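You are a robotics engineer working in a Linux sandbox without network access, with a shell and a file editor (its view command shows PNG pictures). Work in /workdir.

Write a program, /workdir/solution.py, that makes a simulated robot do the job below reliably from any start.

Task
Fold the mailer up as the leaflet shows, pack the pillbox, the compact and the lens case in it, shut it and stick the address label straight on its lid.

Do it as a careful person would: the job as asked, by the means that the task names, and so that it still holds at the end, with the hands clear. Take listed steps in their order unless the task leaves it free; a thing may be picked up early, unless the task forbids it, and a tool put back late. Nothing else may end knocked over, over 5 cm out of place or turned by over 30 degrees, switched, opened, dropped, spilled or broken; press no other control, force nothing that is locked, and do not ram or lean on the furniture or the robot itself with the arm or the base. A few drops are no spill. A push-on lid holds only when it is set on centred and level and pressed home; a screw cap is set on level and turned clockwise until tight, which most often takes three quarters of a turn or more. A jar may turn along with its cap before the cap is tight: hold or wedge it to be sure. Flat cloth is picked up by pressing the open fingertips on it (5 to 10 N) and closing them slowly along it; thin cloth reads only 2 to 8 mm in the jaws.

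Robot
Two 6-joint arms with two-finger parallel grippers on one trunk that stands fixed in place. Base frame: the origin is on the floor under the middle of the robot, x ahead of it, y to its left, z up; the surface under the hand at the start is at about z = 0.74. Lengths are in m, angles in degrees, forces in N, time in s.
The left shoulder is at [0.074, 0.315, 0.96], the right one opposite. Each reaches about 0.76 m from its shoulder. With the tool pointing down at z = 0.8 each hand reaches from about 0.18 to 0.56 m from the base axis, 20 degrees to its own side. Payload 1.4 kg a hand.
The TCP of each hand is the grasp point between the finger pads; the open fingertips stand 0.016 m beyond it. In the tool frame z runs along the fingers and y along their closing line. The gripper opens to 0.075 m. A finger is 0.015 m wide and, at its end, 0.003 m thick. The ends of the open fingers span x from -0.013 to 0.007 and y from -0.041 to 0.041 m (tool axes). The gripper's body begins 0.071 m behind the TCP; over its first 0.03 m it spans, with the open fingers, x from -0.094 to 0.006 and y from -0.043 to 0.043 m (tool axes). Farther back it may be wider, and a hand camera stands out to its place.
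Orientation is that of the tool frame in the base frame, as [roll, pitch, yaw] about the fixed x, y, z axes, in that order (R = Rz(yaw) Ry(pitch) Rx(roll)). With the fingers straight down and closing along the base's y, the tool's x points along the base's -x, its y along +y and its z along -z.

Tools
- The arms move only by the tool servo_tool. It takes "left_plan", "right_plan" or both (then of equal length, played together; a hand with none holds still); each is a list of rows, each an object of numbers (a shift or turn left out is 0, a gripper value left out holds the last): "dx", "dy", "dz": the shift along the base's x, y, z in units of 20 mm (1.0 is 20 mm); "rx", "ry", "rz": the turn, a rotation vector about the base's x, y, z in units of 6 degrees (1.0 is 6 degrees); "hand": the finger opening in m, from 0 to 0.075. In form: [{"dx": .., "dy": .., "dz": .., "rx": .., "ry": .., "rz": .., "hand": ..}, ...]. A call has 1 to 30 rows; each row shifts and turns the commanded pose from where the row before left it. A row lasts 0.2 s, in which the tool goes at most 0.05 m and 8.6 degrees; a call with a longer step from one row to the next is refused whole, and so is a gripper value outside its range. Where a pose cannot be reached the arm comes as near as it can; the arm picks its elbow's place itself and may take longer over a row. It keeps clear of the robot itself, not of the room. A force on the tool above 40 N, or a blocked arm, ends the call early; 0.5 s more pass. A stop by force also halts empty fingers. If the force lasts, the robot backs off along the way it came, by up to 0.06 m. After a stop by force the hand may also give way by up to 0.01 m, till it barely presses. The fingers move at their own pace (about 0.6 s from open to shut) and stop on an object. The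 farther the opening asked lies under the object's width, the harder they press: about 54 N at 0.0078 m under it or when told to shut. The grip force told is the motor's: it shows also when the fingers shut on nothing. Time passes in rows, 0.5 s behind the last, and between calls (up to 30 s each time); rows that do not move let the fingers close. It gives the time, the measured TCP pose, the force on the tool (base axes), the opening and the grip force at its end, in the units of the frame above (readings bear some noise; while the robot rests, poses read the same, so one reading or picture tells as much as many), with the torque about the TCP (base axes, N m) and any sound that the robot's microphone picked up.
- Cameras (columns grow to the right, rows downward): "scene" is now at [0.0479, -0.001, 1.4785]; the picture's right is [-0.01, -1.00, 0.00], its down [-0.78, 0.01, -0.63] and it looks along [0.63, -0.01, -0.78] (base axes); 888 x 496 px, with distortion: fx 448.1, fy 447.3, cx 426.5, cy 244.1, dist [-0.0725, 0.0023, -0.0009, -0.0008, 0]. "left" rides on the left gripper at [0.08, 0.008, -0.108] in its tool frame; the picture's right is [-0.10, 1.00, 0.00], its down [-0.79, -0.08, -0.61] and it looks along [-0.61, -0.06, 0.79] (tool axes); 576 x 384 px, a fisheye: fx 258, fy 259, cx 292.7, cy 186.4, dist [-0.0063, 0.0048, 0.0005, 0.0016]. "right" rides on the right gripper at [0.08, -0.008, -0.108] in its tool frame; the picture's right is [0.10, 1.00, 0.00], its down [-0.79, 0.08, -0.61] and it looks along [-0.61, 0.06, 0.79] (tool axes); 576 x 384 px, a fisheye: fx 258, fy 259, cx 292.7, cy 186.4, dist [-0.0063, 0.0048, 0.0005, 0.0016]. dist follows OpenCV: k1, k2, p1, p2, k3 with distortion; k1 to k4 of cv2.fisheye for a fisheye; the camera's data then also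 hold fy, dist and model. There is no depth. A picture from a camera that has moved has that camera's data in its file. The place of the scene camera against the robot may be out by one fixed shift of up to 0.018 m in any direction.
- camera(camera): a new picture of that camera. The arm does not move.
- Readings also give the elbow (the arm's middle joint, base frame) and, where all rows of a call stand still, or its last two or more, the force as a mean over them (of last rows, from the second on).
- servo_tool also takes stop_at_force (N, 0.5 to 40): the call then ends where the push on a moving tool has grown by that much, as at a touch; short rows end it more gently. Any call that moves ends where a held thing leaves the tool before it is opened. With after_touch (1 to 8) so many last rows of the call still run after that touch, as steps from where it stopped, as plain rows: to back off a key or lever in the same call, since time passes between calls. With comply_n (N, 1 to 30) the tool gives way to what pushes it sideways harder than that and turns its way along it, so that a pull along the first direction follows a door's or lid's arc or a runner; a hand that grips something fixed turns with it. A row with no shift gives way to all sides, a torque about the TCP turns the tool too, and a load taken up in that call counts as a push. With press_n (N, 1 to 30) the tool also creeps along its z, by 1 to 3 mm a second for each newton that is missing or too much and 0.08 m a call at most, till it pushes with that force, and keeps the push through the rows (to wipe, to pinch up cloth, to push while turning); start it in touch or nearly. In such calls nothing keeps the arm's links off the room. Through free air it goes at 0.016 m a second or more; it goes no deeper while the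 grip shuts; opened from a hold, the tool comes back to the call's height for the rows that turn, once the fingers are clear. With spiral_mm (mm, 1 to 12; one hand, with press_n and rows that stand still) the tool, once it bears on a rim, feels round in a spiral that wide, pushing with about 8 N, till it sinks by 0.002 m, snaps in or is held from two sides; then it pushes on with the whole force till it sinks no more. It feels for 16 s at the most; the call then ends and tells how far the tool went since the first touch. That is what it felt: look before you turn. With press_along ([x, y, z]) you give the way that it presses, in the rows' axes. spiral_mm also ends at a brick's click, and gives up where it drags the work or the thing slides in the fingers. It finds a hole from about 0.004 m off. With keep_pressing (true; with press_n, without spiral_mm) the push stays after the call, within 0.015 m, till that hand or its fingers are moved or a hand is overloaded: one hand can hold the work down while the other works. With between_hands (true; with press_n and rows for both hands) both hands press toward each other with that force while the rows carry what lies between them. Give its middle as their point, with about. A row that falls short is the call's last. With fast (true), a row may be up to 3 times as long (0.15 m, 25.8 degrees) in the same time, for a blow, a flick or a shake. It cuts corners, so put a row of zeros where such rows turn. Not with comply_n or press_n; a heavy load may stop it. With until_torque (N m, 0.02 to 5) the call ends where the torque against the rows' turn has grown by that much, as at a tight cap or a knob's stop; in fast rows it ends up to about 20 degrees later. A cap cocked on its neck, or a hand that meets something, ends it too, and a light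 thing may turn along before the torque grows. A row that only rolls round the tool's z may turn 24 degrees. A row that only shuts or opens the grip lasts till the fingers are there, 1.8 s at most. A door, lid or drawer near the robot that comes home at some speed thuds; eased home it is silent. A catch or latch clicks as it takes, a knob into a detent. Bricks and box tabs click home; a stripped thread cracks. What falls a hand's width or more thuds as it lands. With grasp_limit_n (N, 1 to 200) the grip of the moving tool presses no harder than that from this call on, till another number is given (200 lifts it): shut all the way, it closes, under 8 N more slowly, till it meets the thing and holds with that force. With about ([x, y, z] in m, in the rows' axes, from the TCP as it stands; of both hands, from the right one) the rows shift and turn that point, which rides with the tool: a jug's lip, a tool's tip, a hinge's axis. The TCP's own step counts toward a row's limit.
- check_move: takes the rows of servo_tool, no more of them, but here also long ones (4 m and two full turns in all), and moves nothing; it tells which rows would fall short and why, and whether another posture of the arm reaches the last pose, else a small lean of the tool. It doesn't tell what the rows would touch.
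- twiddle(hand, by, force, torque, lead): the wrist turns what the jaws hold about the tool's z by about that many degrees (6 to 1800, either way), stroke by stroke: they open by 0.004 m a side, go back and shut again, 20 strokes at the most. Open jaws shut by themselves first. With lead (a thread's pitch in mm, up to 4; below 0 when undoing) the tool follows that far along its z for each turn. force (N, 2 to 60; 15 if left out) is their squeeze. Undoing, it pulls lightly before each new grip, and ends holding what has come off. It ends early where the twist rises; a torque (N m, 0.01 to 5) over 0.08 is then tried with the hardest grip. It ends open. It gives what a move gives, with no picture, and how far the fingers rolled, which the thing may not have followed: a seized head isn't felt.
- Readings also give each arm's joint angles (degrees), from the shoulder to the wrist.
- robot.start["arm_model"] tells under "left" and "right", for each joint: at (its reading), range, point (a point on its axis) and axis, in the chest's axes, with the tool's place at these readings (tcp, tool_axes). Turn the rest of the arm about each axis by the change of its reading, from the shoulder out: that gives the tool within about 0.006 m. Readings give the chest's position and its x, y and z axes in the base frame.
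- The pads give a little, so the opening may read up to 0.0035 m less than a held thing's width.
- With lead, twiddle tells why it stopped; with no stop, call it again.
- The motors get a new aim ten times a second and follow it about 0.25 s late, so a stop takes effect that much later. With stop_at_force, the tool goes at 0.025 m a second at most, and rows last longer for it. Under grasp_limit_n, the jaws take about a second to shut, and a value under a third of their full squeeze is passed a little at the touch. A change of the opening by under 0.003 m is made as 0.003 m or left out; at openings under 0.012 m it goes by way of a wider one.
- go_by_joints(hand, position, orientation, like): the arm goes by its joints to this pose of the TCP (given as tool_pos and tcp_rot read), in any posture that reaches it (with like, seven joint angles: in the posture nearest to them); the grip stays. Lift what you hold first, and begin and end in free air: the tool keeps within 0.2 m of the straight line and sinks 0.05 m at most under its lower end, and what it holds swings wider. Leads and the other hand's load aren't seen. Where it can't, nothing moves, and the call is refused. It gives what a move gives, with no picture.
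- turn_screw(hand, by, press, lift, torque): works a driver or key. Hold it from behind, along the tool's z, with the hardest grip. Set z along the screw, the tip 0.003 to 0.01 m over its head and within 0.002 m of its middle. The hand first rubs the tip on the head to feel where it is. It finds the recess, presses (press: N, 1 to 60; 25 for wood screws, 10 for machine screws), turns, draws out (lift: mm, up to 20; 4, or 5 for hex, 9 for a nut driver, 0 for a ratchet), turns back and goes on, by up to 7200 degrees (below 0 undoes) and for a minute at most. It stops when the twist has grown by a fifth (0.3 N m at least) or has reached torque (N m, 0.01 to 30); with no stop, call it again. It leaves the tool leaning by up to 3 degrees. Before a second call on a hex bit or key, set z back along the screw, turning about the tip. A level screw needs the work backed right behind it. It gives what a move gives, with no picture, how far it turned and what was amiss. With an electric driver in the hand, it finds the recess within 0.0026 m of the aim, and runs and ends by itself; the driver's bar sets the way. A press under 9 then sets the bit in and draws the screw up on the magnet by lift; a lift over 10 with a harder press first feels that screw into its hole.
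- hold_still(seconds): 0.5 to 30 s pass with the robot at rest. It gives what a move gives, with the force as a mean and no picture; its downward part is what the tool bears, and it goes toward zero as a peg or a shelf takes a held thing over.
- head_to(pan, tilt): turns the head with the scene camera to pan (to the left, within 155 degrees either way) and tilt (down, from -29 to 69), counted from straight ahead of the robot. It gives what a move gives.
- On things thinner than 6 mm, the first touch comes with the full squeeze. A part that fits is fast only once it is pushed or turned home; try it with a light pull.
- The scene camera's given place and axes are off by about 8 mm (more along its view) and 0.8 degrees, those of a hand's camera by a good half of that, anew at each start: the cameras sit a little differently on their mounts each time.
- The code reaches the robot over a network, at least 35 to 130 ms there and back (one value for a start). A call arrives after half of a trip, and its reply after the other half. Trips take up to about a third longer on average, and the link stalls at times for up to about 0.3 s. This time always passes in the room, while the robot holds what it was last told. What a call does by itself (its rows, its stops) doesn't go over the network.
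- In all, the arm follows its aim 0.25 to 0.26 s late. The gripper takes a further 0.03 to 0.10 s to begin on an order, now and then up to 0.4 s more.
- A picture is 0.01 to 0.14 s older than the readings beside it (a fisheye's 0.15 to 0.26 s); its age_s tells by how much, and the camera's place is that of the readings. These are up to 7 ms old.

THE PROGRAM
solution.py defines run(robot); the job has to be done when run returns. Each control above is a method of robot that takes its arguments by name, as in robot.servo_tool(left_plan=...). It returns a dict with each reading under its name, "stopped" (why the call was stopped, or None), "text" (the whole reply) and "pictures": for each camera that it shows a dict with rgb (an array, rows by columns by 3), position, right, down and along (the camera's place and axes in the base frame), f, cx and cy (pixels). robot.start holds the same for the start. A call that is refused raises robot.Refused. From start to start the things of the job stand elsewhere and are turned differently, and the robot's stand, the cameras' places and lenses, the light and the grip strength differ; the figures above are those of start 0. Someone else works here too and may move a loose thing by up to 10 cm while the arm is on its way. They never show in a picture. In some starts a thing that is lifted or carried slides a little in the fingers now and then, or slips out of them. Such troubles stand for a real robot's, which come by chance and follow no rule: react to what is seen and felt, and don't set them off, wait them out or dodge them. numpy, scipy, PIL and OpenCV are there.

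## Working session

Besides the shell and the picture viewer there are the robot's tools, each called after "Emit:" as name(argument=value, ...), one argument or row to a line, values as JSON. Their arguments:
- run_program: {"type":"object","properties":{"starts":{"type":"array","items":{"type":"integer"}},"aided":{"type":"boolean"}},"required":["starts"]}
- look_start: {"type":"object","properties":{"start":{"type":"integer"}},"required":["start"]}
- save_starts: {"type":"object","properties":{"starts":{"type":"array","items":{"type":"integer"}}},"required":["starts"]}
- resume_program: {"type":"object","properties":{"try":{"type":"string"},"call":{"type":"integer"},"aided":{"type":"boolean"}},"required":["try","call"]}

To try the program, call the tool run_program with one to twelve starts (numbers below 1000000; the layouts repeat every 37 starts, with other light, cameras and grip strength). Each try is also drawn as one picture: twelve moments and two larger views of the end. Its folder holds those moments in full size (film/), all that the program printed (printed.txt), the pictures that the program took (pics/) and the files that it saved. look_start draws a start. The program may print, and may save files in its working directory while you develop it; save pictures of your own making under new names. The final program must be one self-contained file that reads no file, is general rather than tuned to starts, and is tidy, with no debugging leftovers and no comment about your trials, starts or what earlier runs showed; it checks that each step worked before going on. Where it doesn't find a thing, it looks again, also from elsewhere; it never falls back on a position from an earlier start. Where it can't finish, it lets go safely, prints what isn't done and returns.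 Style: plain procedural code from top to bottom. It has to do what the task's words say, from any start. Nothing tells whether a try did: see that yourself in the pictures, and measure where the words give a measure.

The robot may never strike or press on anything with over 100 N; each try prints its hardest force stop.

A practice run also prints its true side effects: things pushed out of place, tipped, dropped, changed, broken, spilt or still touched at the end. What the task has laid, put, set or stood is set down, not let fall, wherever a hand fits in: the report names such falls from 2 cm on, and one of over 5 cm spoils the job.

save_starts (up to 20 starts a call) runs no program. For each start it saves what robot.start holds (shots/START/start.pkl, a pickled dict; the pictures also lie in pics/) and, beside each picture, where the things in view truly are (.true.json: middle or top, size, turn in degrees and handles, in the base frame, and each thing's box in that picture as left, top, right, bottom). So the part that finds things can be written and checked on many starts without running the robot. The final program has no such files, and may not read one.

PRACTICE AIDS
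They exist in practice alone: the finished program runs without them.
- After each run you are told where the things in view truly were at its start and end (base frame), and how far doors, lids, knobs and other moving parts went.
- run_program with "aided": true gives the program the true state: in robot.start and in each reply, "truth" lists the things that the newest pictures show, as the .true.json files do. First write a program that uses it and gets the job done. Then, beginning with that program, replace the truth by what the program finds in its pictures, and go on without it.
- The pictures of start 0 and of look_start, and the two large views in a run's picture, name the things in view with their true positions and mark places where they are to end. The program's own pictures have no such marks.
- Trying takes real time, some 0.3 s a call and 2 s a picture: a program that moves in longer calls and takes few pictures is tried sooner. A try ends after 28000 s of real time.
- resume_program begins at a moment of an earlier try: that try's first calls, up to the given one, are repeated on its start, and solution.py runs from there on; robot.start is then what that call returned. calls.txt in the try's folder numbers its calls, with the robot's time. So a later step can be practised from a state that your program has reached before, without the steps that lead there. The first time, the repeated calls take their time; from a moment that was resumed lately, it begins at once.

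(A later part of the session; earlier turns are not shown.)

```bash
cd /workdir && wc -l src/*.py && cat src/motion.py
```

```text
   53 src/cam.py
  140 src/card.py
  150 src/dbg.py
  479 src/erect.py
   72 src/flat.py
  144 src/kin.py
  128 src/label.py
  143 src/look.py
   73 src/main.py
   78 src/model.py
  264 src/motion.py
  135 src/pack.py
  101 src/shut.py
   96 src/things.py
   27 src/tips.py
 2083 total


# The joints are springs behind dry friction: how stiff they are, and how far they trail their aim
# when they go down and when they go up.
STIFF = np.array([80.0, 80.0, 80.0, 10.0, 10.0, 10.0])
TRAIL = np.radians([[-0.38, -2.1, -1.1, -1.35, -0.95, -0.72], [0.38, 1.5, 0.75, 1.1, 0.9, 0.72]])
PLAY = np.radians([0.25, 0.05, 0.0, 0.1, 0.2, 0.08])
MOST_BIAS = np.radians([1.2, 1.5, 1.2, 5, 5, 3])
TIP = 0.016
WIDE = 0.075
NO_PUSH = np.zeros(6)

S = {}


class Failed(Exception):
    """A step could not be done."""


def begin(robot):
    S.clear()
    S.update(robot=robot, reply=robot.start, heard=0)
    if robot.start['t'] > 1: return  #dev
    for hand in SIDE:
        T = read_pose(robot.start, hand)
        mount = inv(T) @ cam_pose(robot.start['pictures'][hand])
        S[hand] = dict(aim=T, want=ik(hand, T)[0], way=np.zeros(6), push=NO_PUSH, trail=TRAIL.copy(),
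                       grip=min(robot.start[hand + '_gripper_width'], WIDE), offset=np.zeros(6), play=PLAY.copy(), bias=np.zeros(6),
                       mount=mount, eye=mount)


def jacobian(hand, q):
    L = links(hand, q)
    axes = [T[:3, a] for T, a in zip(L, (2, 1, 1, 1, 0, 2))]
    return np.array([np.r_[np.cross(a, L[-1][:3, 3] - T[:3, 3]), a] for a, T in zip(axes, L)]).T


def motor_angles(hand):
    return ik(hand, read_pose(S['reply'], hand))[0]


def joints(hand):
    """The true joint angles, as far as they are known."""
    H = S[hand]
    return motor_angles(hand) + H['offset'] - H['play'] * H['way']


def to_tip(T):
    return T @ frame(None, (0, 0, TIP))


def tip_ik(hand, T):
    return ik(hand, T @ frame(None, (0, 0, -TIP)))


def where(hand):
    """Pose of the point between the fingertips."""
    return to_tip(fk(hand, joints(hand)))


def angles_for(hand, T):
    """Joint angles for a fingertip pose; where that is only just within reach or not quite, the hand leans a little."""
    def leant(turn):
        return frame(rotmat(turn) @ T[:3, :3], T[:3, 3])

    for _ in range(30):
        q, margin = tip_ik(hand, T)
        if margin > 0.04:
            return q
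        T = leant(0.008 * unit([tip_ik(hand, leant(axis))[1] - margin + 1e-9 for axis in 0.002 * np.eye(3)]))
    if margin < -0.02:
        note('REACH', hand, np.degrees(q), T[:3, 3] * 1000)  #dev
        raise Failed('a place is out of the %s hand\'s reach' % hand)
    return q


def wanted(hand):
    return to_tip(fk(hand, S[hand]['want']))


def wrench(push):
    """A force, or a force and a torque, as six numbers."""
    return np.r_[push, 0, 0, 0][:6]


def send(rows, again=True, **options):
    """rows: hand -> list of (joint angles, opening, push). The aim leads by the friction and the push."""
    aims = {}
    for hand, path in rows.items():
        H = S[hand]
        aims[hand] = [(H['aim'], H['grip'])]
        for q, grip, push in path:
            H['way'] = np.clip(H['way'] + (q - H['want']) / np.radians(0.06), -1, 1)
            lead = H['trail'].mean(0) + H['way'] * (np.diff(H['trail'], axis=0)[0] / 2 + H['play'])
            lead = lead + jacobian(hand, q).T @ push / STIFF + H['bias'] - H['offset']
            H['aim'] = fk(hand, np.clip(q + lead, Q_LOW + 0.005, Q_HIGH - 0.005))
            H['want'], H['grip'], H['push'] = q, grip, push
            aims[hand].append((H['aim'], grip))
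    done, now = 0, {hand: a.pop(0)[0] for hand, a in aims.items()}
    while done < len(path):
        plans, owner = {hand + '_plan': [] for hand in rows}, []
        for k in range(done, len(path)):
            steps = {hand: row_between(now[hand], a[k][0]) for hand, a in aims.items()}
            size = np.array([list(row.values()) for row in steps.values()])
            parts = int(max(np.linalg.norm(size[:, :3], axis=1).max() / 2.4, np.linalg.norm(size[:, 3:], axis=1).max() / 1.38)) + 1
            if owner and len(owner) + parts > 30:
                break
            owner += [k] * parts
            for hand, row in steps.items():
                opening = float(np.clip(aims[hand][k][1], 0, WIDE))
                plans[hand + '_plan'] += [dict({n: v / parts for n, v in row.items()}, hand=opening)] * parts
                now[hand] = aims[hand][k][0]
        reply = S['reply'] = S['robot'].servo_tool(**plans, **options)
        said(reply)  #dev
        S['heard'] += 'click' in reply['text']
        if 'out of reach' in reply['text']:
            for hand in rows:
                S[hand]['aim'] = read_pose(reply, hand)
            raise Failed('an arm could not get where it had to')
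        done = owner[-1] + 1
        if reply['stopped']:
            # A stop sets the aims of both hands back to where they are.
            for hand in SIDE:
                S[hand]['aim'] = now[hand] = read_pose(reply, hand)
            row = re.search(r'row (\d+)', reply['stopped'])
            go_on = 'held thing' in reply['stopped'] and row
            if not go_on:
                for hand in rows:
                    S[hand].update(way=np.zeros(6), push=NO_PUSH, bias=np.zeros(6))
                    S[hand]['want'] = joints(hand)
            for hand in SIDE:
                if hand not in rows and again:
                    send({hand: [(S[hand]['want'], S[hand]['grip'], S[hand]['push'])] * 2}, again=False)
            if not go_on:
                return False
            done = owner[int(row.group(1)) - 1]
    for hand in rows:
        S[hand]['aim'] = now[hand]
    return True


def move(speed=0.12, rest=1, options=None, **paths):
    """Lead the fingertips through their paths together. A path is a pose or a list of poses, each alone or
    as (pose, opening, push), where None keeps what was; paths of several poses keep step with each other."""
    count = max(len(p) if isinstance(p, list) else 1 for p in paths.values())
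    keys = {}
    for hand, path in paths.items():
        H = S[hand]
        keys[hand] = [(wanted(hand), H['grip'], H['push'])]
        for key in path if isinstance(path, list) else [path]:
            key = (key + (None,) * 2)[:3] if isinstance(key, tuple) else (key, None, None)
            keys[hand].append(tuple(old if new is None else new for old, new in zip(keys[hand][-1], key)))
        keys[hand] += [keys[hand][-1]] * (count + 1 - len(keys[hand]))
    rows = {hand: [] for hand in paths}
    for k in range(count):
        n = 1
        for key in keys.values():
            A, B = key[k][0], key[k + 1][0]
            way = max(np.linalg.norm(B[:3, 3] - A[:3, 3]), 0.2 * np.linalg.norm(rotvec(B[:3, :3] @ A[:3, :3].T)))
            n = max(n, math.ceil(way / (0.2 * speed) - 0.01))
        for hand, key in keys.items():
            (A, g0, f0), (B, g1, f1) = key[k], key[k + 1]
            for i in range(1, n + 1):
                s = i / n
                rows[hand].append((angles_for(hand, blend(A, B, s)), g0 + (g1 - g0) * s, wrench(f0) * (1 - s) + wrench(f1) * s))
    for path in rows.values():
        path += [path[-1]] * rest
    return send(rows, **(options or {}))


def settle(*hands, within=0.001, tries=4):
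    """In free air: learn the friction from what is missing, and close the gap."""
    for _ in range(tries):
        rows = {}
        for hand in hands:
            H = S[hand]
            gap = H['want'] - joints(hand)
            miss = jacobian(hand, H['want']) @ gap
            if np.linalg.norm(miss[:3]) < within and np.linalg.norm(miss[3:]) < 10 * within:
                continue
            for j in np.nonzero(np.abs(gap) > np.radians(0.05))[0]:
                if abs(H['way'][j]) > 0.9:
                    k = int(H['way'][j] > 0)
                    H['trail'][k, j] = np.clip(H['trail'][k, j] + 0.75 * gap[j], TRAIL[k, j] - 0.017, TRAIL[k, j] + 0.017)
                if gap[j] * H['way'][j] > 0 or abs(gap[j]) > np.radians(0.15):
                    H['way'][j] = np.sign(gap[j])
            rows[hand] = [(H['want'], H['grip'], H['push'])] * 2
        if not rows:
            return
        send(rows)


def make_up(hand, gain=0.7):
    """Under load: add what the joints fell short by to their lead. Gives how far the fingertips are off."""
    H = S[hand]
    gap = H['want'] - joints(hand)
    H['bias'] = np.clip(H['bias'] + gain * gap, -MOST_BIAS, MOST_BIAS)
    return np.linalg.norm(where(hand)[:3, 3] - wanted(hand)[:3, 3])


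def unload(hand):
    S[hand].update(bias=np.zeros(6), push=NO_PUSH)


def stay(hand, rows=3, grip=None, **options):
    """Keep the hand where it is for some rows, with another opening if one is given."""
    H = S[hand]
    send({hand: [(H['want'], H['grip'] if grip is None else grip, H['push'])] * rows}, **options)


def relax(hand, grip):
    """Take all load off the hand where it has got to, then open it."""
    unload(hand)
    S[hand].update(way=np.zeros(6))
    S[hand].update(want=joints(hand))
    stay(hand)
    stay(hand, 3, grip, grasp_limit_n=200)


def wait(seconds):
    S['reply'] = S['robot'].hold_still(seconds=seconds)


def width(hand):
    return S['reply'][hand + '_gripper_width']


def reach_margin(hand, poses):
    return min(tip_ik(hand, T)[1] for T in poses)


def passable(hand, poses):
    """Whether the arm can go through the poses without meeting the robot."""
    H = S[hand]
    aims = [H['aim']] + [fk(hand, tip_ik(hand, T)[0] + H['trail'].mean(0) - H['offset']) for T in poses]
    text = S['robot'].check_move(**{hand + '_plan': [row_between(A, B) for A, B in zip(aims, aims[1:])]})['text']
    note('CHECK', text[:400].replace('\n', ' / '))  #dev
    return 'short by' not in text


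def aim_at(hand, T):
    """In free air: go to a pose by the joints, whatever the arm was told before."""
    H, q = S[hand], tip_ik(hand, T)[0]
    aim = fk(hand, q + H['trail'].mean(0) - H['offset'])
    S['reply'] = S['robot'].go_by_joints(hand=hand, position=aim[:3, 3].tolist(),
                                         orientation=Rot.from_matrix(aim[:3, :3]).as_euler('xyz', degrees=True).tolist())
    H.update(aim=aim, want=q, way=np.zeros(6))


def park(*hands):
    """Bring the hands out of the scene camera's view of the table."""
    for hand in hands:
        unload(hand)
    move(0.2, **{hand: pose((0.3, 0.4 * SIDE[hand], 1.03), 180, 25) for hand in hands})


def picture(camera):
    pic = S['robot'].camera(camera=camera)['pictures'][camera]
    keep(camera, pic)  #dev
    return pic


def eye_of(hand):
    return fk(hand, joints(hand)) @ S[hand]['eye']
```

```bash
cd /workdir && cat src/erect.py
```

```text
OTHER = {'left': 'right', 'right': 'left'}
WALL = 0.063
# A flap that is pried off the table: its crease (x across it, toward the floor), which way round the hand stands
# to it, and the hand's pitch.
FRONT = planar(-0.0565, 0.04), -1, 38
INNER = planar(0, 0.158, -90), 1, 27
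ON_FLAT_TUCK = pose((0.243, 0.055, 0.002), 110, 40)


def in_base(hand, key, B):
    """A key is a pose or (pose, opening, push) in the axes B, as the left hand would play it."""
    T, grip, push = (key + (None,) * 2)[:3] if isinstance(key, tuple) else (key, None, None)
    if push is not None:
        s = SIDE[hand]
        push = ((wrench(push) * (1, s, 1, s, 1, s)).reshape(2, 3) @ B[:3, :3].T).ravel()
    return None if T is None else B @ mirror(hand, T), grip, push


def play(hand, keys, speed=0.06, rest=1, **options):
    """Lead the hand through keys in the mailer's axes."""
    move(speed, rest, options, **{hand: [in_base(hand, key, S['box']) for key in keys]})


def strain(hand, keys, speed=0.06, gain=0.7):
    """Play keys under load, a call each, making up for what the hand falls short by."""
    for key in keys:
        play(hand, [key], speed)
        make_up(hand, gain)


def approach(hand, keys):
    play(hand, keys, 0.15)
    settle(hand)


def local(hand):
    return mirror(hand, inv(S['box']) @ where(hand))


def panel(name, **angles):
    """Frame of a panel, of the left one where there are two, at these angles."""
    def full(part):
        return part if part in PANELS else 'left ' + part.replace('_', ' ')
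    return panel_frames({full(part): a for part, a in angles.items()})[full(name)]


def hold(hand, T, force=18, high=0.08):
    """Press the shut fingertips on the card."""
    approach(hand, [(up(T, high), 0.0), up(T, 0.016)])
    play(hand, [T, (None, None, (0, 0, -force))], 0.03)


def lift_off(hand, high=0.09):
    unload(hand)
    move(**{hand: [up(wanted(hand), 0.01), up(wanted(hand), high)]})


def jaws(flap, x, z, roll=0, y=0):
    """The hand across a flap's crease, with the point y of its closing line at x and z."""
    crease, way, pitch = flap
    return crease @ pose((x, 0, z), -90 * way, pitch, way * roll, (0.005, -way * y, 0))


def pry(hand, flap, strokes):
    """One fingertip holds the card down at the crease, while the other presses on the flap's edge and rolls it up."""
    crease, way, _ = flap
    inward, x = crease[:3, 0], 0.0075
    for stroke in range(strokes):
        play(hand, [jaws(flap, x, 0.01, 2, WIDE / 2)], 0.12)
        settle(hand, tries=3)
        play(hand, [jaws(flap, x, 0.002, 2, WIDE / 2)], 0.02)
        play(hand, [(None, None, 1.5 * inward + (0, 0, -10)), (None, None, 3 * inward + (0, 0, -22))], rest=2)
        stay(hand, 1, 0.042, grasp_limit_n=13)
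        gap = width(hand)
        x = apply(inv(crease) @ local(hand), (0.005, -way * gap / 2, 0))[0]
        note('squeezed', gap, '%.1f' % (x * 1000))  #dev
        play(hand, [(jaws(flap, x, 0.002, roll, gap / 2), None, inward + (0, 0, -22)) for roll in (-5, -15, -28, -36, -43)], rest=6)
        play(hand, [(jaws(flap, x, 0.002, -43, WIDE / 2), WIDE, (0, 0, -10))], 0.12, grasp_limit_n=200)
        x = 0.004
        play(hand, [(jaws(flap, x, 0.008, -38, WIDE / 2), None, NO_PUSH), jaws(flap, x, 0.011, -20, WIDE / 2)], 0.12)
    play(hand, [jaws(flap, x, 0.1, -5, WIDE / 2)], 0.15)


def pry_up(hand, flap, name, enough):
    """Pry at a flat flap until it stays up by enough degrees to be gripped."""
    for _ in range(5):
        if S['angles'].get(name, 0) >= enough:
            return
        play(hand, [(jaws(flap, 0.0075, 0.1, 2, WIDE / 2), WIDE), jaws(flap, 0.0075, 0.04, 2, WIDE / 2)], 0.15)
        if flap is FRONT and has_moved():
            lift_off(hand)
            raise Failed('the mailer was moved')
        pry(hand, flap, 2 if S['angles'].get(name, 0) < 12 else 1)
        park(hand)
        look({name: 28}, {name: (-3, 60)})
    if S['angles'][name] < enough - 6:
        raise Failed('a flap would not come up')


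def take(hand, flap, angle, slack=0.0, push=NO_PUSH):
    """Shut the jaws on a slanting flap, raising it upright as they shut."""
    deep = min(0.026, WALL * math.sin(math.radians(angle)) - 0.002)
    keys = []
    for a in np.radians(np.linspace(min(angle, 80), 90, 7)):
        gap = min(deep / math.tan(a) + CARD / math.sin(a) + slack, WIDE - 0.004) * (a < 1.57)
        keys.append((jaws(flap, -WALL * math.cos(a) - 0.0015, WALL * math.sin(a) - deep, 0, -gap / 2), gap, push))
    T, gap, _ = keys[0]
    T, gap = moved(T, *flap[0][:3, 0] * -0.003), min(gap + 0.012, WIDE)
    approach(hand, [(up(T, 0.08), gap), up(T, 0.004)])
    play(hand, keys, 0.05, 3)
    note('taken', width(hand), S['reply'][hand + '_grip_force'])  #dev
    if not 0.0008 < width(hand) < 0.006:
        raise Failed('a flap was missed')


def room(points):
    """How far the points are from the board, and from the feeder."""
    return outside(points, S['board'], 0.13, 0.25), outside(points, S['label'] @ planar(0.025, 0), 0.145, 0.12)


def work_place():
    """The y at which the mailer and the hands have most room between the board and the feeder."""
    def merit(y):
        fingers = room(np.array([(0.42 + x, y + side, 0) for x in (-0.02, 0.02) for side in (-0.235, 0.235)]))[0]
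        hands = room(np.array([(0.42 + x, y + side, 0) for x in np.arange(-0.1, 0.11, 0.02) for side in (-0.26, 0.26)]))[1]
        return min(*room(RIM + (0.42, y, 0)), fingers, hands, 0.03) - 0.2 * abs(y)
    return max(np.arange(-0.07, 0.071, 0.005), key=merit)


def turning_place(hand, grasp, y):
    """The place near y at which both hands reach to turn the floor over."""
    def merit(place):
        B = up(planar(*place), FLOOR)
        reach = min(reach_margin(hand, [B @ mirror(hand, lift_key(grasp, a, 97 - a)[0]) for a in (120, 143)]),
                    reach_margin(OTHER[hand], [B @ mirror(OTHER[hand], up(ON_FLAT_TUCK, 0.03))]))
        return min(*room(apply(B, RIM)), 0.02) + min(reach - 0.1, 0) - 0.05 * math.hypot(place[0] - 0.365, place[1] - y)
    return max(itertools.product((0.365, 0.35, 0.335), np.arange(-0.07, 0.071, 0.01)), key=merit)


def slide_path(hand, grasp, x, y):
    """Poses that take the mailer to a place, square to the robot, clear of other things and within reach."""
    start, end = np.array([*S['box'][:2, 3], yaw_of(S['box'])]), np.array([x, y, 0])
    farthest = max(apply(S['box'], RIM)[:, 0].max(), 0.73)

    def path(shares):
        via = start + (end - start) * shares
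        return [up(planar(*p), FLOOR) for p in [*np.linspace(start, via, 6)[1:], *np.linspace(via, end, 6)[1:]]]

    def merit(shares):
        points = np.concatenate([apply(B, RIM[::3]) for B in path(shares)])
        reach = reach_margin(hand, [B @ mirror(hand, grasp) for B in path(shares)])
        return min(*room(points), farthest + 0.015 - points[:, 0].max(), 0.015, reach - 0.05) - 0.002 * np.ptp(shares)
    return path(max(itertools.product((0.5, 0, 1), repeat=3), key=merit))


def front_hand():
    """The hand that best reaches the front wall where the blank lies."""
    def merit(hand):
        poses = [S['box'] @ mirror(hand, jaws(FRONT, 0.005, z, roll, WIDE / 2)) for z, roll in ((0.1, 2), (0, 2), (0, -43))]
        behind = min(apply(T, [(0.08, 0, -0.125), (-0.044, 0, -0.2)])[:, 0].min() for T in poses)
        return min(reach_margin(hand, poses), 4 * (behind - 0.19))
    note('front hand', ['%.2f' % merit(hand) for hand in SIDE])  #dev
    return max(SIDE, key=merit)


def grasp_on_front(hand):
    """The hand's pose on the front wall, as it would be on the flat blank."""
    T = local(hand)
    angle = math.degrees(math.atan2(T[0, 1], T[2, 1]))
    look({'front': angle})
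    x, y, _ = (inv(panel('front', front=angle)) @ local(hand))[:3, 3]
    note('grasp %.1f %.1f at %.1f' % (x * 1000, y * 1000, angle), width(hand))  #dev
    if width(hand) < 0.0008 or not -0.112 < x < -0.07 or abs(y) > 0.075:
        raise Failed('the front wall has slipped from the fingers')
    return pose((x, y, 0), 90, FRONT[2], -90)


def lift_key(grasp, floor, front, lift=0, twist=0, along=0):
    """The front wall in the hand, at an angle to the floor, which is itself tilted up about the back crease."""
    tilt = planar(0.0565, 0) @ frame(ry(math.radians(floor))) @ planar(-0.0565, 0)
    T = tilt @ panel('front', front=front) @ grasp
    force = tilt[:3, :3] @ (along, 0, lift)
    return T, None, np.r_[force, np.cross(apply(tilt, (-0.0565, 0.02, 0)) - apply(T, (0, 0, -TIP)), force) + (0, twist, 0)]


def slide(hand, grasp, x, y):
    """Slide the mailer along the table by its front wall. Gives the grasp as it is then."""
    unload(hand)
    key = lift_key(grasp, 0, 78)
    path = slide_path(hand, key[0], x, y)
    move(0.08, **{hand: [in_base(hand, key, B) for B in [S['box']] + path]})
    settle(hand, tries=2)
    S['box'] = path[-1]
    return grasp_on_front(hand)


def fold_back():
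    """Crease the back wall: one hand holds the lid down, the other turns the floor up and over by the front wall."""
    hand = front_hand()
    other, y = OTHER[hand], work_place()
    S['place'] = 0.42, y
    note('work place', '%.3f' % y, hand)  #dev
    pry_up(hand, FRONT, 'front', 26)
    take(hand, FRONT, S['angles']['front'], push=(0, 0, -2.5, 0, 0.2, 0))
    grasp = grasp_on_front(hand)
    note('turning place', np.multiply(turning_place(hand, grasp, y), 1000))  #dev
    grasp = slide(hand, grasp, *turning_place(hand, grasp, y))

    def keys(*rows):
        return [lift_key(grasp, *row) for row in rows]

    if S['angles'].get('back', 0) < 25:
        hold(other, pose((0.092, 0.05, 0.002), 80, 42))
        play(hand, keys((5, 72, 1), (20, 58, 2, -0.1), (40, 42, 2.7, -0.15), (60, 28, 3, -0.17), (74, 20, 3.2, -0.17)), 0.07, 4)
        play(hand, keys((55, 35, 1.5, -0.1), (36, 50, 0, 0, 2)), 0.08)
        lift_off(other, 0.02)
    else:
        play(hand, keys((20, 62), (S['angles']['back'], 50, 0, 0, 2)), 0.08)
        play(other, [(pose((0.2, 0.25, 0.06), 110, 40), 0.0)], 0.15)
    hold(other, ON_FLAT_TUCK, 15, 0.02)
    strain(hand, keys((55, 40, 2, -0.08, 4), (76, 22, 3.2, -0.15, 5), (100, -6, 4, -0.2, 5), (120, -26, 4.2, -0.22, 4),
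                      *[(143, -46, 4.5, -0.22, 4)] * 3))
    wait(4)
    unload(hand)
    play(hand, keys((120, -26, 2, -0.15, 3), (100, -6, 1, -0.1, 2), (80, 18, 0, -0.05, 1)), 0.08)
    lift_off(other, 0.02)
    play(other, [pose((0.2, 0.25, 0.04), 110, 40), pose((0.0, 0.32, 0.15), 140, 10)], 0.15)
    park(other)
    play(hand, keys((50, 45), (25, 62), (0, 78)), 0.08)
    look({'back': 65, 'front': 78}, {'back': (20, 95)})
    grasp = slide(hand, grasp_on_front(hand), *S['place'])
    strain(hand, keys((0, 100, -2.5, 0.22), (0, 122, -2.5, 0.22)))
    unload(hand)
    play(hand, keys((0, 100), (0, 80)) + [(None, 0.04)], rest=3)
    lift_off(hand)
    park(hand)
    look({'front': 68}, {'back': (20, 95), 'front': (35, 100)})
    if S['angles']['back'] < 48:
        raise Failed('the back wall does not stay up')


def put_back():
    """Where the mailer has strayed from the work place, slide it back by its front wall."""
    goal = up(planar(*S['place']), FLOOR)
    off = inv(goal) @ S['box']
    if np.linalg.norm(off[:2, 3]) < 0.018 and abs(yaw_of(off)) < 5:
        return
    note('put back', off[:2, 3] * 1000, yaw_of(off))  #dev
    hand = 'left' if S['box'][1, 3] > 0 else 'right'
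    T = lift_key(pose((-0.1, 0.04, 0), 90, FRONT[2], -90), 0, min(S['angles']['front'], 88))[0]
    approach(hand, [(moved(T, -0.02, 0, 0.09), 0.03), up(T, 0.035)])
    play(hand, [T, (None, 0.0)], rest=4, grasp_limit_n=200)
    if not 0.0008 < width(hand) < 0.006:
        raise Failed('the front wall was missed')
    S['box'] = goal
    play(hand, [T], 0.08)
    settle(hand, tries=2)
    stay(hand, 3, 0.03)
    play(hand, [up(T, 0.035), moved(T, -0.02, 0, 0.09)], 0.12)
    park(hand)
    look()


def fold_front(hand='right'):
    """Press the front wall over onto the floor, so that it springs back to upright."""
    def key(angle, force):
        a = math.radians(min(180 - angle, max(22, 165 - angle)))
        return (pose(apply(panel('front', front=angle), (-0.0985, 0.04, -0.002)), 90, 36, 0, (0.005, -0.015, 0)), 0.03,
                (force * math.sin(a), 0, -force * math.cos(a)))

    hold(OTHER[hand], pose((0.028, 0.055, 0.002), 90, 32), 20)
    edge = -0.0565 - WALL * max(math.cos(math.radians(S['angles']['front'])), 0.05)
    T = pose((edge - 0.009, 0.04, 0.04), 90, 36, 0, (0.005, -0.015, 0))
    approach(hand, [(up(T, 0.07), 0.03), T])
    play(hand, [key(90, 1), key(110, 3), key(130, 5), key(142, 8)], 0.05)
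    for row in ((150, 13), (158, 17), (164, 19)):
        play(hand, [key(*row)], 0.03, 6)
    wait(3)
    play(hand, [key(angle, 0) for angle in (150, 120, 95, 80)], 0.12)
    lift_off(hand, 0.06)
    lift_off(OTHER[hand])
    park('left', 'right')
    ears = [hand + ' front ear' for hand in SIDE]
    look({'front': 93, **dict.fromkeys(ears, -42)}, {'front': (72, 115), 'back': (40, 95), **dict.fromkeys(ears, (-65, 15))})
    if S['angles']['front'] < 82:
        raise Failed('the front wall does not stay up')


def ear_keys(which, wall):
    """The way to an ear, the push that bends it far in, and the way back."""
    def at(ear, along, heading, pitch, roll, force=0.0, out=0.034):
        F = panel(which + '_ear', **{which: wall, which + '_ear': ear})
        p = apply(F, ((0.0565 + along) * (1 if which == 'back' else -1), 0.085 + out, -0.006))
        return pose(p, -heading, pitch, roll, (0.002, 0, 0)), 0.0, F[:3, 2] * force

    if which == 'front':
        to = [(pose((-0.118, 0.116, 0.1), -125, 0, 16), 0.0), pose((-0.118, 0.116, 0.014), -115, 0, 16)]
        push = ((0, 0.014, 115, 0, 26, 0.5), (45, 0.013, 140, 0, 25, 1), (90, 0.014, 170, 8, 26, 1.4),
                (120, 0.015, 185, 6, 24, 1.6), (140, 0.014, 185, 2, 20, 1.7), (162, 0.013, 185, 0, 15, 1.8))
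        back = ((135, 0.016, 185, 4, 20), (110, 0.018, 180, 8, 20), (72, 0.03, 175, 12, 20))
    else:
        to = [(pose((0.1, 0.18, 0.11), 180, 15, 45), 0.0), pose((0.105, 0.145, 0.06), 180, 7, 45), pose((0.09, 0.128, 0.012), 180, 2, 45)]
        push = ((0, 0.016, 180, 0, 45, 0.5, 0.041), (25, 0.014, 180, 5, 42, 1, 0.04), (55, 0.012, 180, 18, 35, 1.1, 0.038),
                (90, 0.012, 180, 30, 22, 1.2), (120, 0.012, 180, 38, 20, 1.3), (140, 0.012, 180, 40, 20, 1.5),
                (162, 0.012, 180, 42, 15, 1.7))
        back = ((135, 0.012, 180, 40, 20), (110, 0.012, 180, 38, 20), (72, 0.025, 180, 30, 25))
    return to, [at(*row) for row in push], [at(*row) for row in back]


def fold_ears(hand):
    """Bend both ears of one side in, while the other hand holds the floor down."""
    ears = {which: '%s %s ear' % (hand, which) for which in ('back', 'front')}
    put_back()
    hold(OTHER[hand], pose((0.005, 0.035, 0.002), 180, 15, 15), 18, 0.11)
    for which, name in ears.items():
        if S['angles'].get(name, 0) < 70:
            DEV['show'] = [name, which, hand + ' outer']  #dev
            to, push, back = ear_keys(which, min(90, S['angles'][which]))
            approach(hand, to)
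            for key in push:
                strain(hand, [key], gain=0.6)
                tell('ear', hand, 'scene')  #dev
            stay(hand, 8)
            unload(hand)
            play(hand, back + [up(back[-1][0], 0.1)], 0.12)
    DEV['show'] = None  #dev
    lift_off(OTHER[hand], 0.11)
    park('left', 'right')
    look(dict.fromkeys(ears.values(), 88), {**dict.fromkeys(ears.values(), (-50, 120)), 'back': (40, 95), 'front': (72, 110)})
    if min(S['angles'][name] for name in ears.values()) < 70:
        raise Failed('an ear does not stay in')


def span(P, Q, heading, pitch):
    """The pose and the opening that put the fingertips at P (the tool's -y) and Q."""
    y, x = unit(Q - P), pose((0, 0, 0), heading)[:3, 0]
    x = unit(x - y * (x @ y))
    R = np.c_[x, y, np.cross(x, y)] @ ry(-math.radians(pitch))
    return frame(R, (P + Q) / 2 - R @ (0.005, 0, 0)), np.linalg.norm(Q - P)


def on_ear(wall, grip=0.0, force=0, ear=90):
    return pose(apply(panel('back_ear', back=wall, back_ear=ear), (0.0825, 0.119, 0)), 180, wall - 55), grip, (0, 0, -force)


def on_side(z, grip=None, force=0, twist=0, inward=0, x=0.041):
    """The jaws astride the double side wall; the gripper's body bears on the strip along its top, and a twist
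    about that strip takes the inner wall's foot outward."""
    T, F = pose((x, 0.0845, z), 180, 49), np.array((0, -inward, -force))
    strip = frame(None, (0, 0.0845, WALL))
    T = strip @ frame(rx(0.06 * twist)) @ inv(strip) @ T
    return T, grip, np.r_[F, np.cross(T[:3, :3] @ (0.006, 0, -0.071), F) + (twist, 0, 0)]


def raise_side(hand):
    """Take the inner wall and crease the outer one by it."""
    def key(outer, slant, force):
        F = panel('inner', outer=outer, inner=slant - outer) @ inv(panel('inner', inner=90))
        return F @ jaws(INNER, 0, WALL - 0.026), None, panel('outer', outer=outer)[:3, 2] * force

    if S['angles'].get(hand + ' outer', 0) > 25:
        return
    take(hand, INNER, S['angles'][hand + ' inner'], 0.012)
    play(hand, [key(15, 92, 2.5), key(35, 94, 2.5), key(60, 96, 2), key(87, 98, 2), key(70, 97, 0.5), key(52, 95, 0)], rest=2)
    stay(hand, 3, 0.04)
    lift_off(hand, 0.045)


def roll_side(hand):
    """With a fingertip on each wall, roll the inner one over the ears."""
    def start(outer, top, inner, roll, grip, force, out):
        F = panel('inner', outer=outer, top=top, inner=inner)
        return pose(apply(F, (0.036, 0.158 + out, -0.003)), 180, 47, roll, (0.005, -grip / 2, 0)), grip, F[:3, 2] * force

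    def vee(outer, top, inner, on_inner, on_outer, force=2.5):
        F, G = panel('inner', outer=outer, top=top, inner=inner), panel('outer', outer=outer)
        T, grip = span(apply(F, (0.036, 0.158 + on_inner, -0.0015)), apply(G, (0.036, 0.088 + on_outer, -0.0015)), 180, 47)
        return T, grip, F[:3, 2] * 2.5 + G[:3, 2] * force

    T = pose((0.036, 0.165, 0.085), 180, 47, 38, (0.005, -0.03, 0))
    approach(hand, [(moved(T, -0.02, 0, 0.04), 0.06), T])
    play(hand, [start(66, 2, 50, 42, 0.06, 2, 0.035), start(74, 5, 68, 46, 0.056, 2.7, 0.033),
                vee(88, 9, 78, 0.033, 0.043, 1.5), vee(91, 10, 100, 0.035, 0.038), vee(90, 10, 120, 0.036, 0.036),
                vee(90, 10, 140, 0.036, 0.036), on_side(0.028, 0.017, 2, x=0.033), on_side(0.021, 0.014, 4, x=0.031)], 0.05, 2)
    tell('astride', hand)  #dev
    play(hand, [on_side(0.013, None, 13, x=0.033)], 0.015, 5)
    tell('creased', hand)  #dev


def narrow(hand, asked):
    """Bring the jaws just as close as the double wall is thick, without gripping it. Gives the opening last asked."""
    for _ in range(5):
        stay(hand, 3, 0.015)
        stay(hand, 4, asked)
        note('narrow', '%.4f' % asked, width(hand), S['reply'][hand + '_grip_force'])  #dev
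        if S['reply'][hand + '_grip_force'] > 8 and width(hand) < 0.0104:
            asked += 0.0003
        elif width(hand) > 0.0103:
            asked = max(asked - 0.0003, 0.0092)
        else:
            break
    return asked


def seat_side(hand):
    """Press on the strip until the tabs have clicked into the floor, then press them right home."""
    def press(force, twist, rest):
        play(hand, [on_side(0.013, None, 5, twist), on_side(0.011, None, force, twist, force / 5)], 0.01, rest)
        tell('press %d' % force, hand)  #dev

    clicks, asked = S['heard'], 0.0099
    for _ in range(6):
        play(hand, [on_side(0.014, None, 3), (on_side(0.022)[0], 0.015, NO_PUSH)], 0.02, 2)
        asked = narrow(hand, asked)
        play(hand, [on_side(0.015, None, 3)], 0.02)
        for force, twist in ((14, 0.1), (20, 0.3), (24, 0.1)):
            if S['heard'] == clicks and S['reply'][hand + '_grip_force'] < 15:
                press(force, twist, 6)
        if S['heard'] > clicks:
            break
    play(hand, [on_side(0.013, None, 4)], 0.01, 2)
    stay(hand, 3, 0.022)
    press(23, 0, 8)
    press(26, 0, 8)
    play(hand, [on_side(0.013, None, 4), on_side(0.023, None, 0)], 0.02, 2)
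    stay(hand, 3, 0.045)
    play(hand, [moved(on_side(0.024)[0], -0.02, 0, 0.08)], 0.08)
    tell('left', hand)  #dev


def look_at_side(hand):
    outer, top, inner, *ears = [hand + part for part in (' outer', ' top', ' inner', ' front ear', ' back ear')]
    look(dict.fromkeys([outer, top, inner, *ears, 'back', 'front'], 89), {outer: (30, 93), 'back': (55, 93), 'lid': (-15, 10)})
    if S['angles'][outer] < 78:
        S['angles'].update({top: 38, inner: 72})
        raise Failed('the %s side wall has not locked' % hand)


def fold_first_side(hand):
    """The other hand holds the back wall upright by its own ear, and the mailer down with it."""
    other = OTHER[hand]
    put_back()
    key = on_ear(S['angles']['back'] + 2, 0.03, 0, S['angles'][other + ' back ear'])
    approach(other, [(moved(key[0], -0.03, 0, 0.07), 0.03), key])
    stay(other, 3, 0.0)
    if not 0.0008 < width(other) < 0.006:
        raise Failed('an ear was missed')
    play(other, [on_ear(75, force=2), on_ear(88, force=6), on_ear(92, force=12)], 0.05, 3)
    look({'back': 90, other + ' back ear': 90})
    raise_side(hand)
    roll_side(hand)
    seat_side(hand)
    play(other, [on_ear(90)], 0.03, 3)
    stay(other, 3, 0.025)
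    play(other, [moved(on_ear(90)[0], -0.03, 0, 0.08)], 0.12)
    park('left', 'right')
    look_at_side(hand)


def fold_second_side(hand):
    """The other hand holds the mailer by the side wall that is locked."""
    other, T = OTHER[hand], pose((0.03, 0.0845, 0.028), 180, 42)
    put_back()
    approach(other, [(moved(T, -0.02, 0, 0.09), 0.035), up(T, 0.02)])
    play(other, [T])
    stay(other, 3, 0.0, grasp_limit_n=25)
    if not 0.007 < width(other) < 0.013:
        raise Failed('the side wall was missed')
    play(other, [(None, None, (0, 0, -10))])
    look()
    raise_side(hand)
    roll_side(hand)
    seat_side(hand)
    relax(other, 0.03)
    lift_off(other)
    park('left', 'right')
    look_at_side(hand)
```

```bash
cd /workdir && cat src/shut.py src/main.py
```

```text
def on_tuck(tuck=8, force=0, twist=0, lid=0):
    """The hand on the upright tuck flap, pressing the mailer down through the lid and twisting the flap."""
    F = panel('tuck', back=90, lid=lid, tuck=tuck)
    T = F @ inv(panel('tuck', back=90)) @ pose((0.0565, 0.03, 0.2015), 90, 40, 0, PADS)
    push = np.array((3 * twist, 0, -force))
    return T, None, np.r_[push, np.cross(apply(F, (0.229, 0.03, 0)) - apply(T, (0, 0, -TIP)), push) - (0, twist, 0)]


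def take_tuck(hand):
    T = on_tuck(max(S['angles'].get('tuck', 0), 8), lid=S['angles'].get('lid', 0))[0]
    approach(hand, [(moved(T, -0.03, 0.15, 0.02), 0.045), moved(T, 0, 0.07, 0.015)])
    play(hand, [T])
    settle(hand, tries=2)
    play(hand, [(None, 0.012), (None, 0.0)], rest=3, grasp_limit_n=200)
    if not 0.0008 < width(hand) < 0.006:
        raise Failed('the tuck flap was missed')
    play(hand, [on_tuck(force=5), on_tuck(force=10)])


def drop_tuck(hand):
    relax(hand, 0.03)
    T = local(hand)
    play(hand, [moved(T, 0, 0.07, 0.015), moved(T, -0.05, 0.2, 0)], 0.15)


def fold_wing(hand):
    """Bend the lid's wing far in, while the other hand holds the lid by the tuck flap."""
    def at(wing, pitch, roll, force=0.0, out=0.038, high=0.125, off=0.006):
        F = panel('wing', back=90, wing=wing)
        return pose(apply(F, (0.0565 + high, 0.077 + out, -off)), 180, pitch, roll, PADS), 0.0, F[:3, 2] * force

    name, other = hand + ' wing', OTHER[hand]
    put_back()
    take_tuck(other)
    look({'lid': 0, 'tuck': 0})
    approach(hand, [at(0, 8, 48, 0, 0.11, 0.17, 0), at(0, 5, 48, 0, 0.085, 0.15, 0.02), at(0, 3, 48, 0, 0.04, off=0.02)])
    for row in ((0, 3, 48, 1.5), (25, 8, 46, 2.5), (55, 18, 40, 3), (90, 30, 30, 3), (120, 38, 24, 3), (142, 40, 22, 3), (165, 42, 18, 3.2)):
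        key = at(*row)
        brace = None, None, key[2] * (-0.45, 0.8, 0) + (0, 0, -12)
        move(0.06, **{hand: in_base(hand, key, S['box']), other: in_base(other, brace, S['box'])})
        make_up(hand, 0.6)
        note('wing', row[0], (local(hand) - key[0])[:3, 3] * 1000)  #dev
    stay(hand, 8)
    peek('wing')  #dev
    unload(hand)
    move(0.1, 0, **{hand: in_base(hand, at(135, 40, 22), S['box']), other: (None, None, (0, 0, -10))})
    play(hand, [at(110, 38, 26), at(80, 30, 32, off=0.015), at(80, 25, 35, high=0.16, off=0.06)], 0.1)
    drop_tuck(other)
    park('left', 'right')
    look({name: 87}, {name: (-10, 125), 'lid': (-15, 15), 'tuck': (-20, 20)})
    if S['angles'][name] < 76:
        raise Failed('a wing does not stay in')


def over_tuck(lid, tuck, along, push=NO_PUSH, lift=0.0):
    """One fingertip on the tuck flap, along from its crease, and the other behind the lid."""
    F, G = panel('tuck', back=90, lid=lid, tuck=tuck), panel('lid', back=90, lid=lid)
    P, O = apply(F, (0.229 + along, 0.018, -0.0015 - lift)), apply(G, (0.229, 0.018, -0.0015 - 0.006 * (tuck < 100)))
    roll = math.radians(max(0, lid - 35))
    line = np.array((math.cos(roll), 0, math.sin(roll)))
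    T, gap = span(P, P + line * ((O - P) @ G[:3, 2] / (line @ G[:3, 2])), 90, 38)
    return T, 0.034 if lid > 5 else gap, push


def on_lid(lid, roll, gap, force):
    """The rear fingertip on the lid, near its front edge."""
    Q, a = apply(panel('lid', back=90, lid=lid), (0.201, 0.018, -0.0015)), math.radians(roll)
    return (*span(Q - gap * np.array((math.cos(a), 0, math.sin(a))), Q, 90, 38), (0, 0, -force))


def shut(hand='right'):
    """One hand twists the tuck flap forward. The other takes it over, keeps it bent while it swings the lid down
    until the flap is behind the front wall, and presses the lid home."""
    other = OTHER[hand]
    put_back()
    take_tuck(other)
    look({'lid': 0, 'tuck': 0})
    strain(other, [on_tuck(tuck, 6, twist) for tuck, twist in ((16, 0.15), (30, 0.17), (45, 0.14), (62, 0.12), (78, 0.12))], gain=0.5)
    peek('twisted')  #dev
    T, gap, _ = over_tuck(0, 78, 0.047, lift=0.012)
    approach(hand, [(moved(T, -0.03, 0.12, 0.02), gap), moved(T, 0, 0.02, 0.015), T])
    play(hand, [over_tuck(0, 80, 0.047, (0.35, 0, -2))], 0.03, 2)
    relax(other, 0.025)
    play(other, [local(other) @ frame(None, (0, 0, -0.06)), pose((-0.12, 0.13, 0.17), 150, 40)], 0.12)
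    peek('handed', other)  #dev
    swing = ((0, 95, 0.044, (0, 0, -2.5)), (0, 110, 0.04, (0.5, 0, -3.3)), (2, 120, 0.036, (-0.5, 0, -4)),
             (14, 122, 0.034, (-1.8, 0, -6)), (27, 122, 0.034, (-1, 0, -6)), (40, 122, 0.034, (0, 0, -5)),
             (52, 122, 0.034, (0, 0, -4)), (62, 122, 0.032, (0, 0, -3.5)), (69, 122, 0.03, (0, 0, -3.5)))
    strain(hand, [over_tuck(*row) for row in swing], 0.05, 0.4)
    peek('swung', other)  #dev
    strain(hand, [on_lid(70, 20, 0.036, 3), on_lid(72, 6, 0.042, 3), on_lid(80, 0, 0.055, 3)], 0.05, 0.3)
    peek('in', other)  #dev
    for force in (4, 10, 20):
        play(hand, [on_lid(90, 0, 0.06, force)], 0.05, 2)
    lift_off(hand)
    park('left', 'right')
    look({'lid': 90, 'tuck': 90, 'left wing': 90, 'right wing': 90}, {'lid': (20, 93)})
    if S['angles']['lid'] < 86:
        raise Failed('the lid does not stay shut')


def back_off(hand):
    relax(hand, min(width(hand) + 0.02, WIDE))
    T = wanted(hand)
    rise = np.clip(0.95 - T[2, 3], 0.04, 0.11)
    ways = [up(T, rise), moved(T, -0.03, 0, rise), T @ frame(None, (0, 0, -rise))]
    move(0.08, **{hand: max(ways, key=lambda way: min(reach_margin(hand, [blend(T, way, 0.5), way]), 0.02))})
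    aim_at(hand, wanted(hand))
    park(hand)


def retreat():
    """Let go safely of whatever is held, and bring both hands back, the higher one first."""
    hands = sorted(SIDE, key=lambda hand: -where(hand)[2, 3])
    moves = [set_aside] * (S.get('load') is not None) + [partial(back_off, hand) for hand in hands]
    for _ in range(2):
        for act in moves[:]:
            with contextlib.suppress(Failed, S['robot'].Refused):
                act()
                moves.remove(act)


def attempt(step, free=None, tries=3):
    """Do a step. Where it fails, stand back, look at how the mailer and its free flaps are now, and try again."""
    for left in range(tries, 0, -1):
        try:
            return step()
        except (Failed, S['robot'].Refused) as trouble:
            note('TROUBLE', trouble)  #dev
            peek('trouble')  #dev
            retreat()
            if left == 1:
                raise
            if free is not None:
                look(free=free)


def job():
    """The steps in their order: what each is, how it is done, and which flaps it may leave anywhere within a range."""
    walls = {'front': (-3, 115), 'back': (-3, 95)}
    steps = [('finding the blank', get_bearings, None), ('finding the board and the feeder', find_stands, {}),
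             ('raising the back wall', fold_back, walls), ('raising the front wall', fold_front, walls)]
    for hand in ('right', 'left'):
        name = hand + ' inner'
        steps.append(('lifting the %s side' % hand, partial(pry_up, hand, INNER, name, 32), {name: (-3, 75)}))
    for hand in ('left', 'right'):
        ears = {'%s %s ear' % (hand, wall): (-60, 120) for wall in walls}
        steps.append(('folding the %s ears in' % hand, partial(fold_ears, hand), {**walls, **ears}))
    for hand, step in (('right', fold_first_side), ('left', fold_second_side)):
        side = {hand + ' outer': (-3, 93), hand + ' inner': (0, 100)}
        steps.append(('locking the %s side wall' % hand, partial(step, hand), {**side, **walls}))
    steps += [('packing the ' + name, partial(pack, name), {}) for name in PACKING]
    lid = {'lid': (-15, 93), 'tuck': (-20, 100)}
    steps += [('folding the %s wing in' % hand, partial(fold_wing, hand), lid) for hand in SIDE]
    return steps + [('shutting the lid', shut, lid), ('sticking the label on', stick_label, {})]


def run(robot):
    begin(robot)
    steps = job()
    steps = resume(robot, steps)  #dev
    for k, (name, step, free) in enumerate(steps):
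        checkpoint(name)  #dev
        try:
            attempt(step, free)
        except (Failed, robot.Refused) as trouble:
            print('Stopped at %s: %s.' % (name, trouble))
            print('Not done: %s.' % ', '.join(name for name, _, _ in steps[k:]))
            finish()  #dev
            return
    finish()  #dev
    print('The mailer is packed, shut and labelled.')
```

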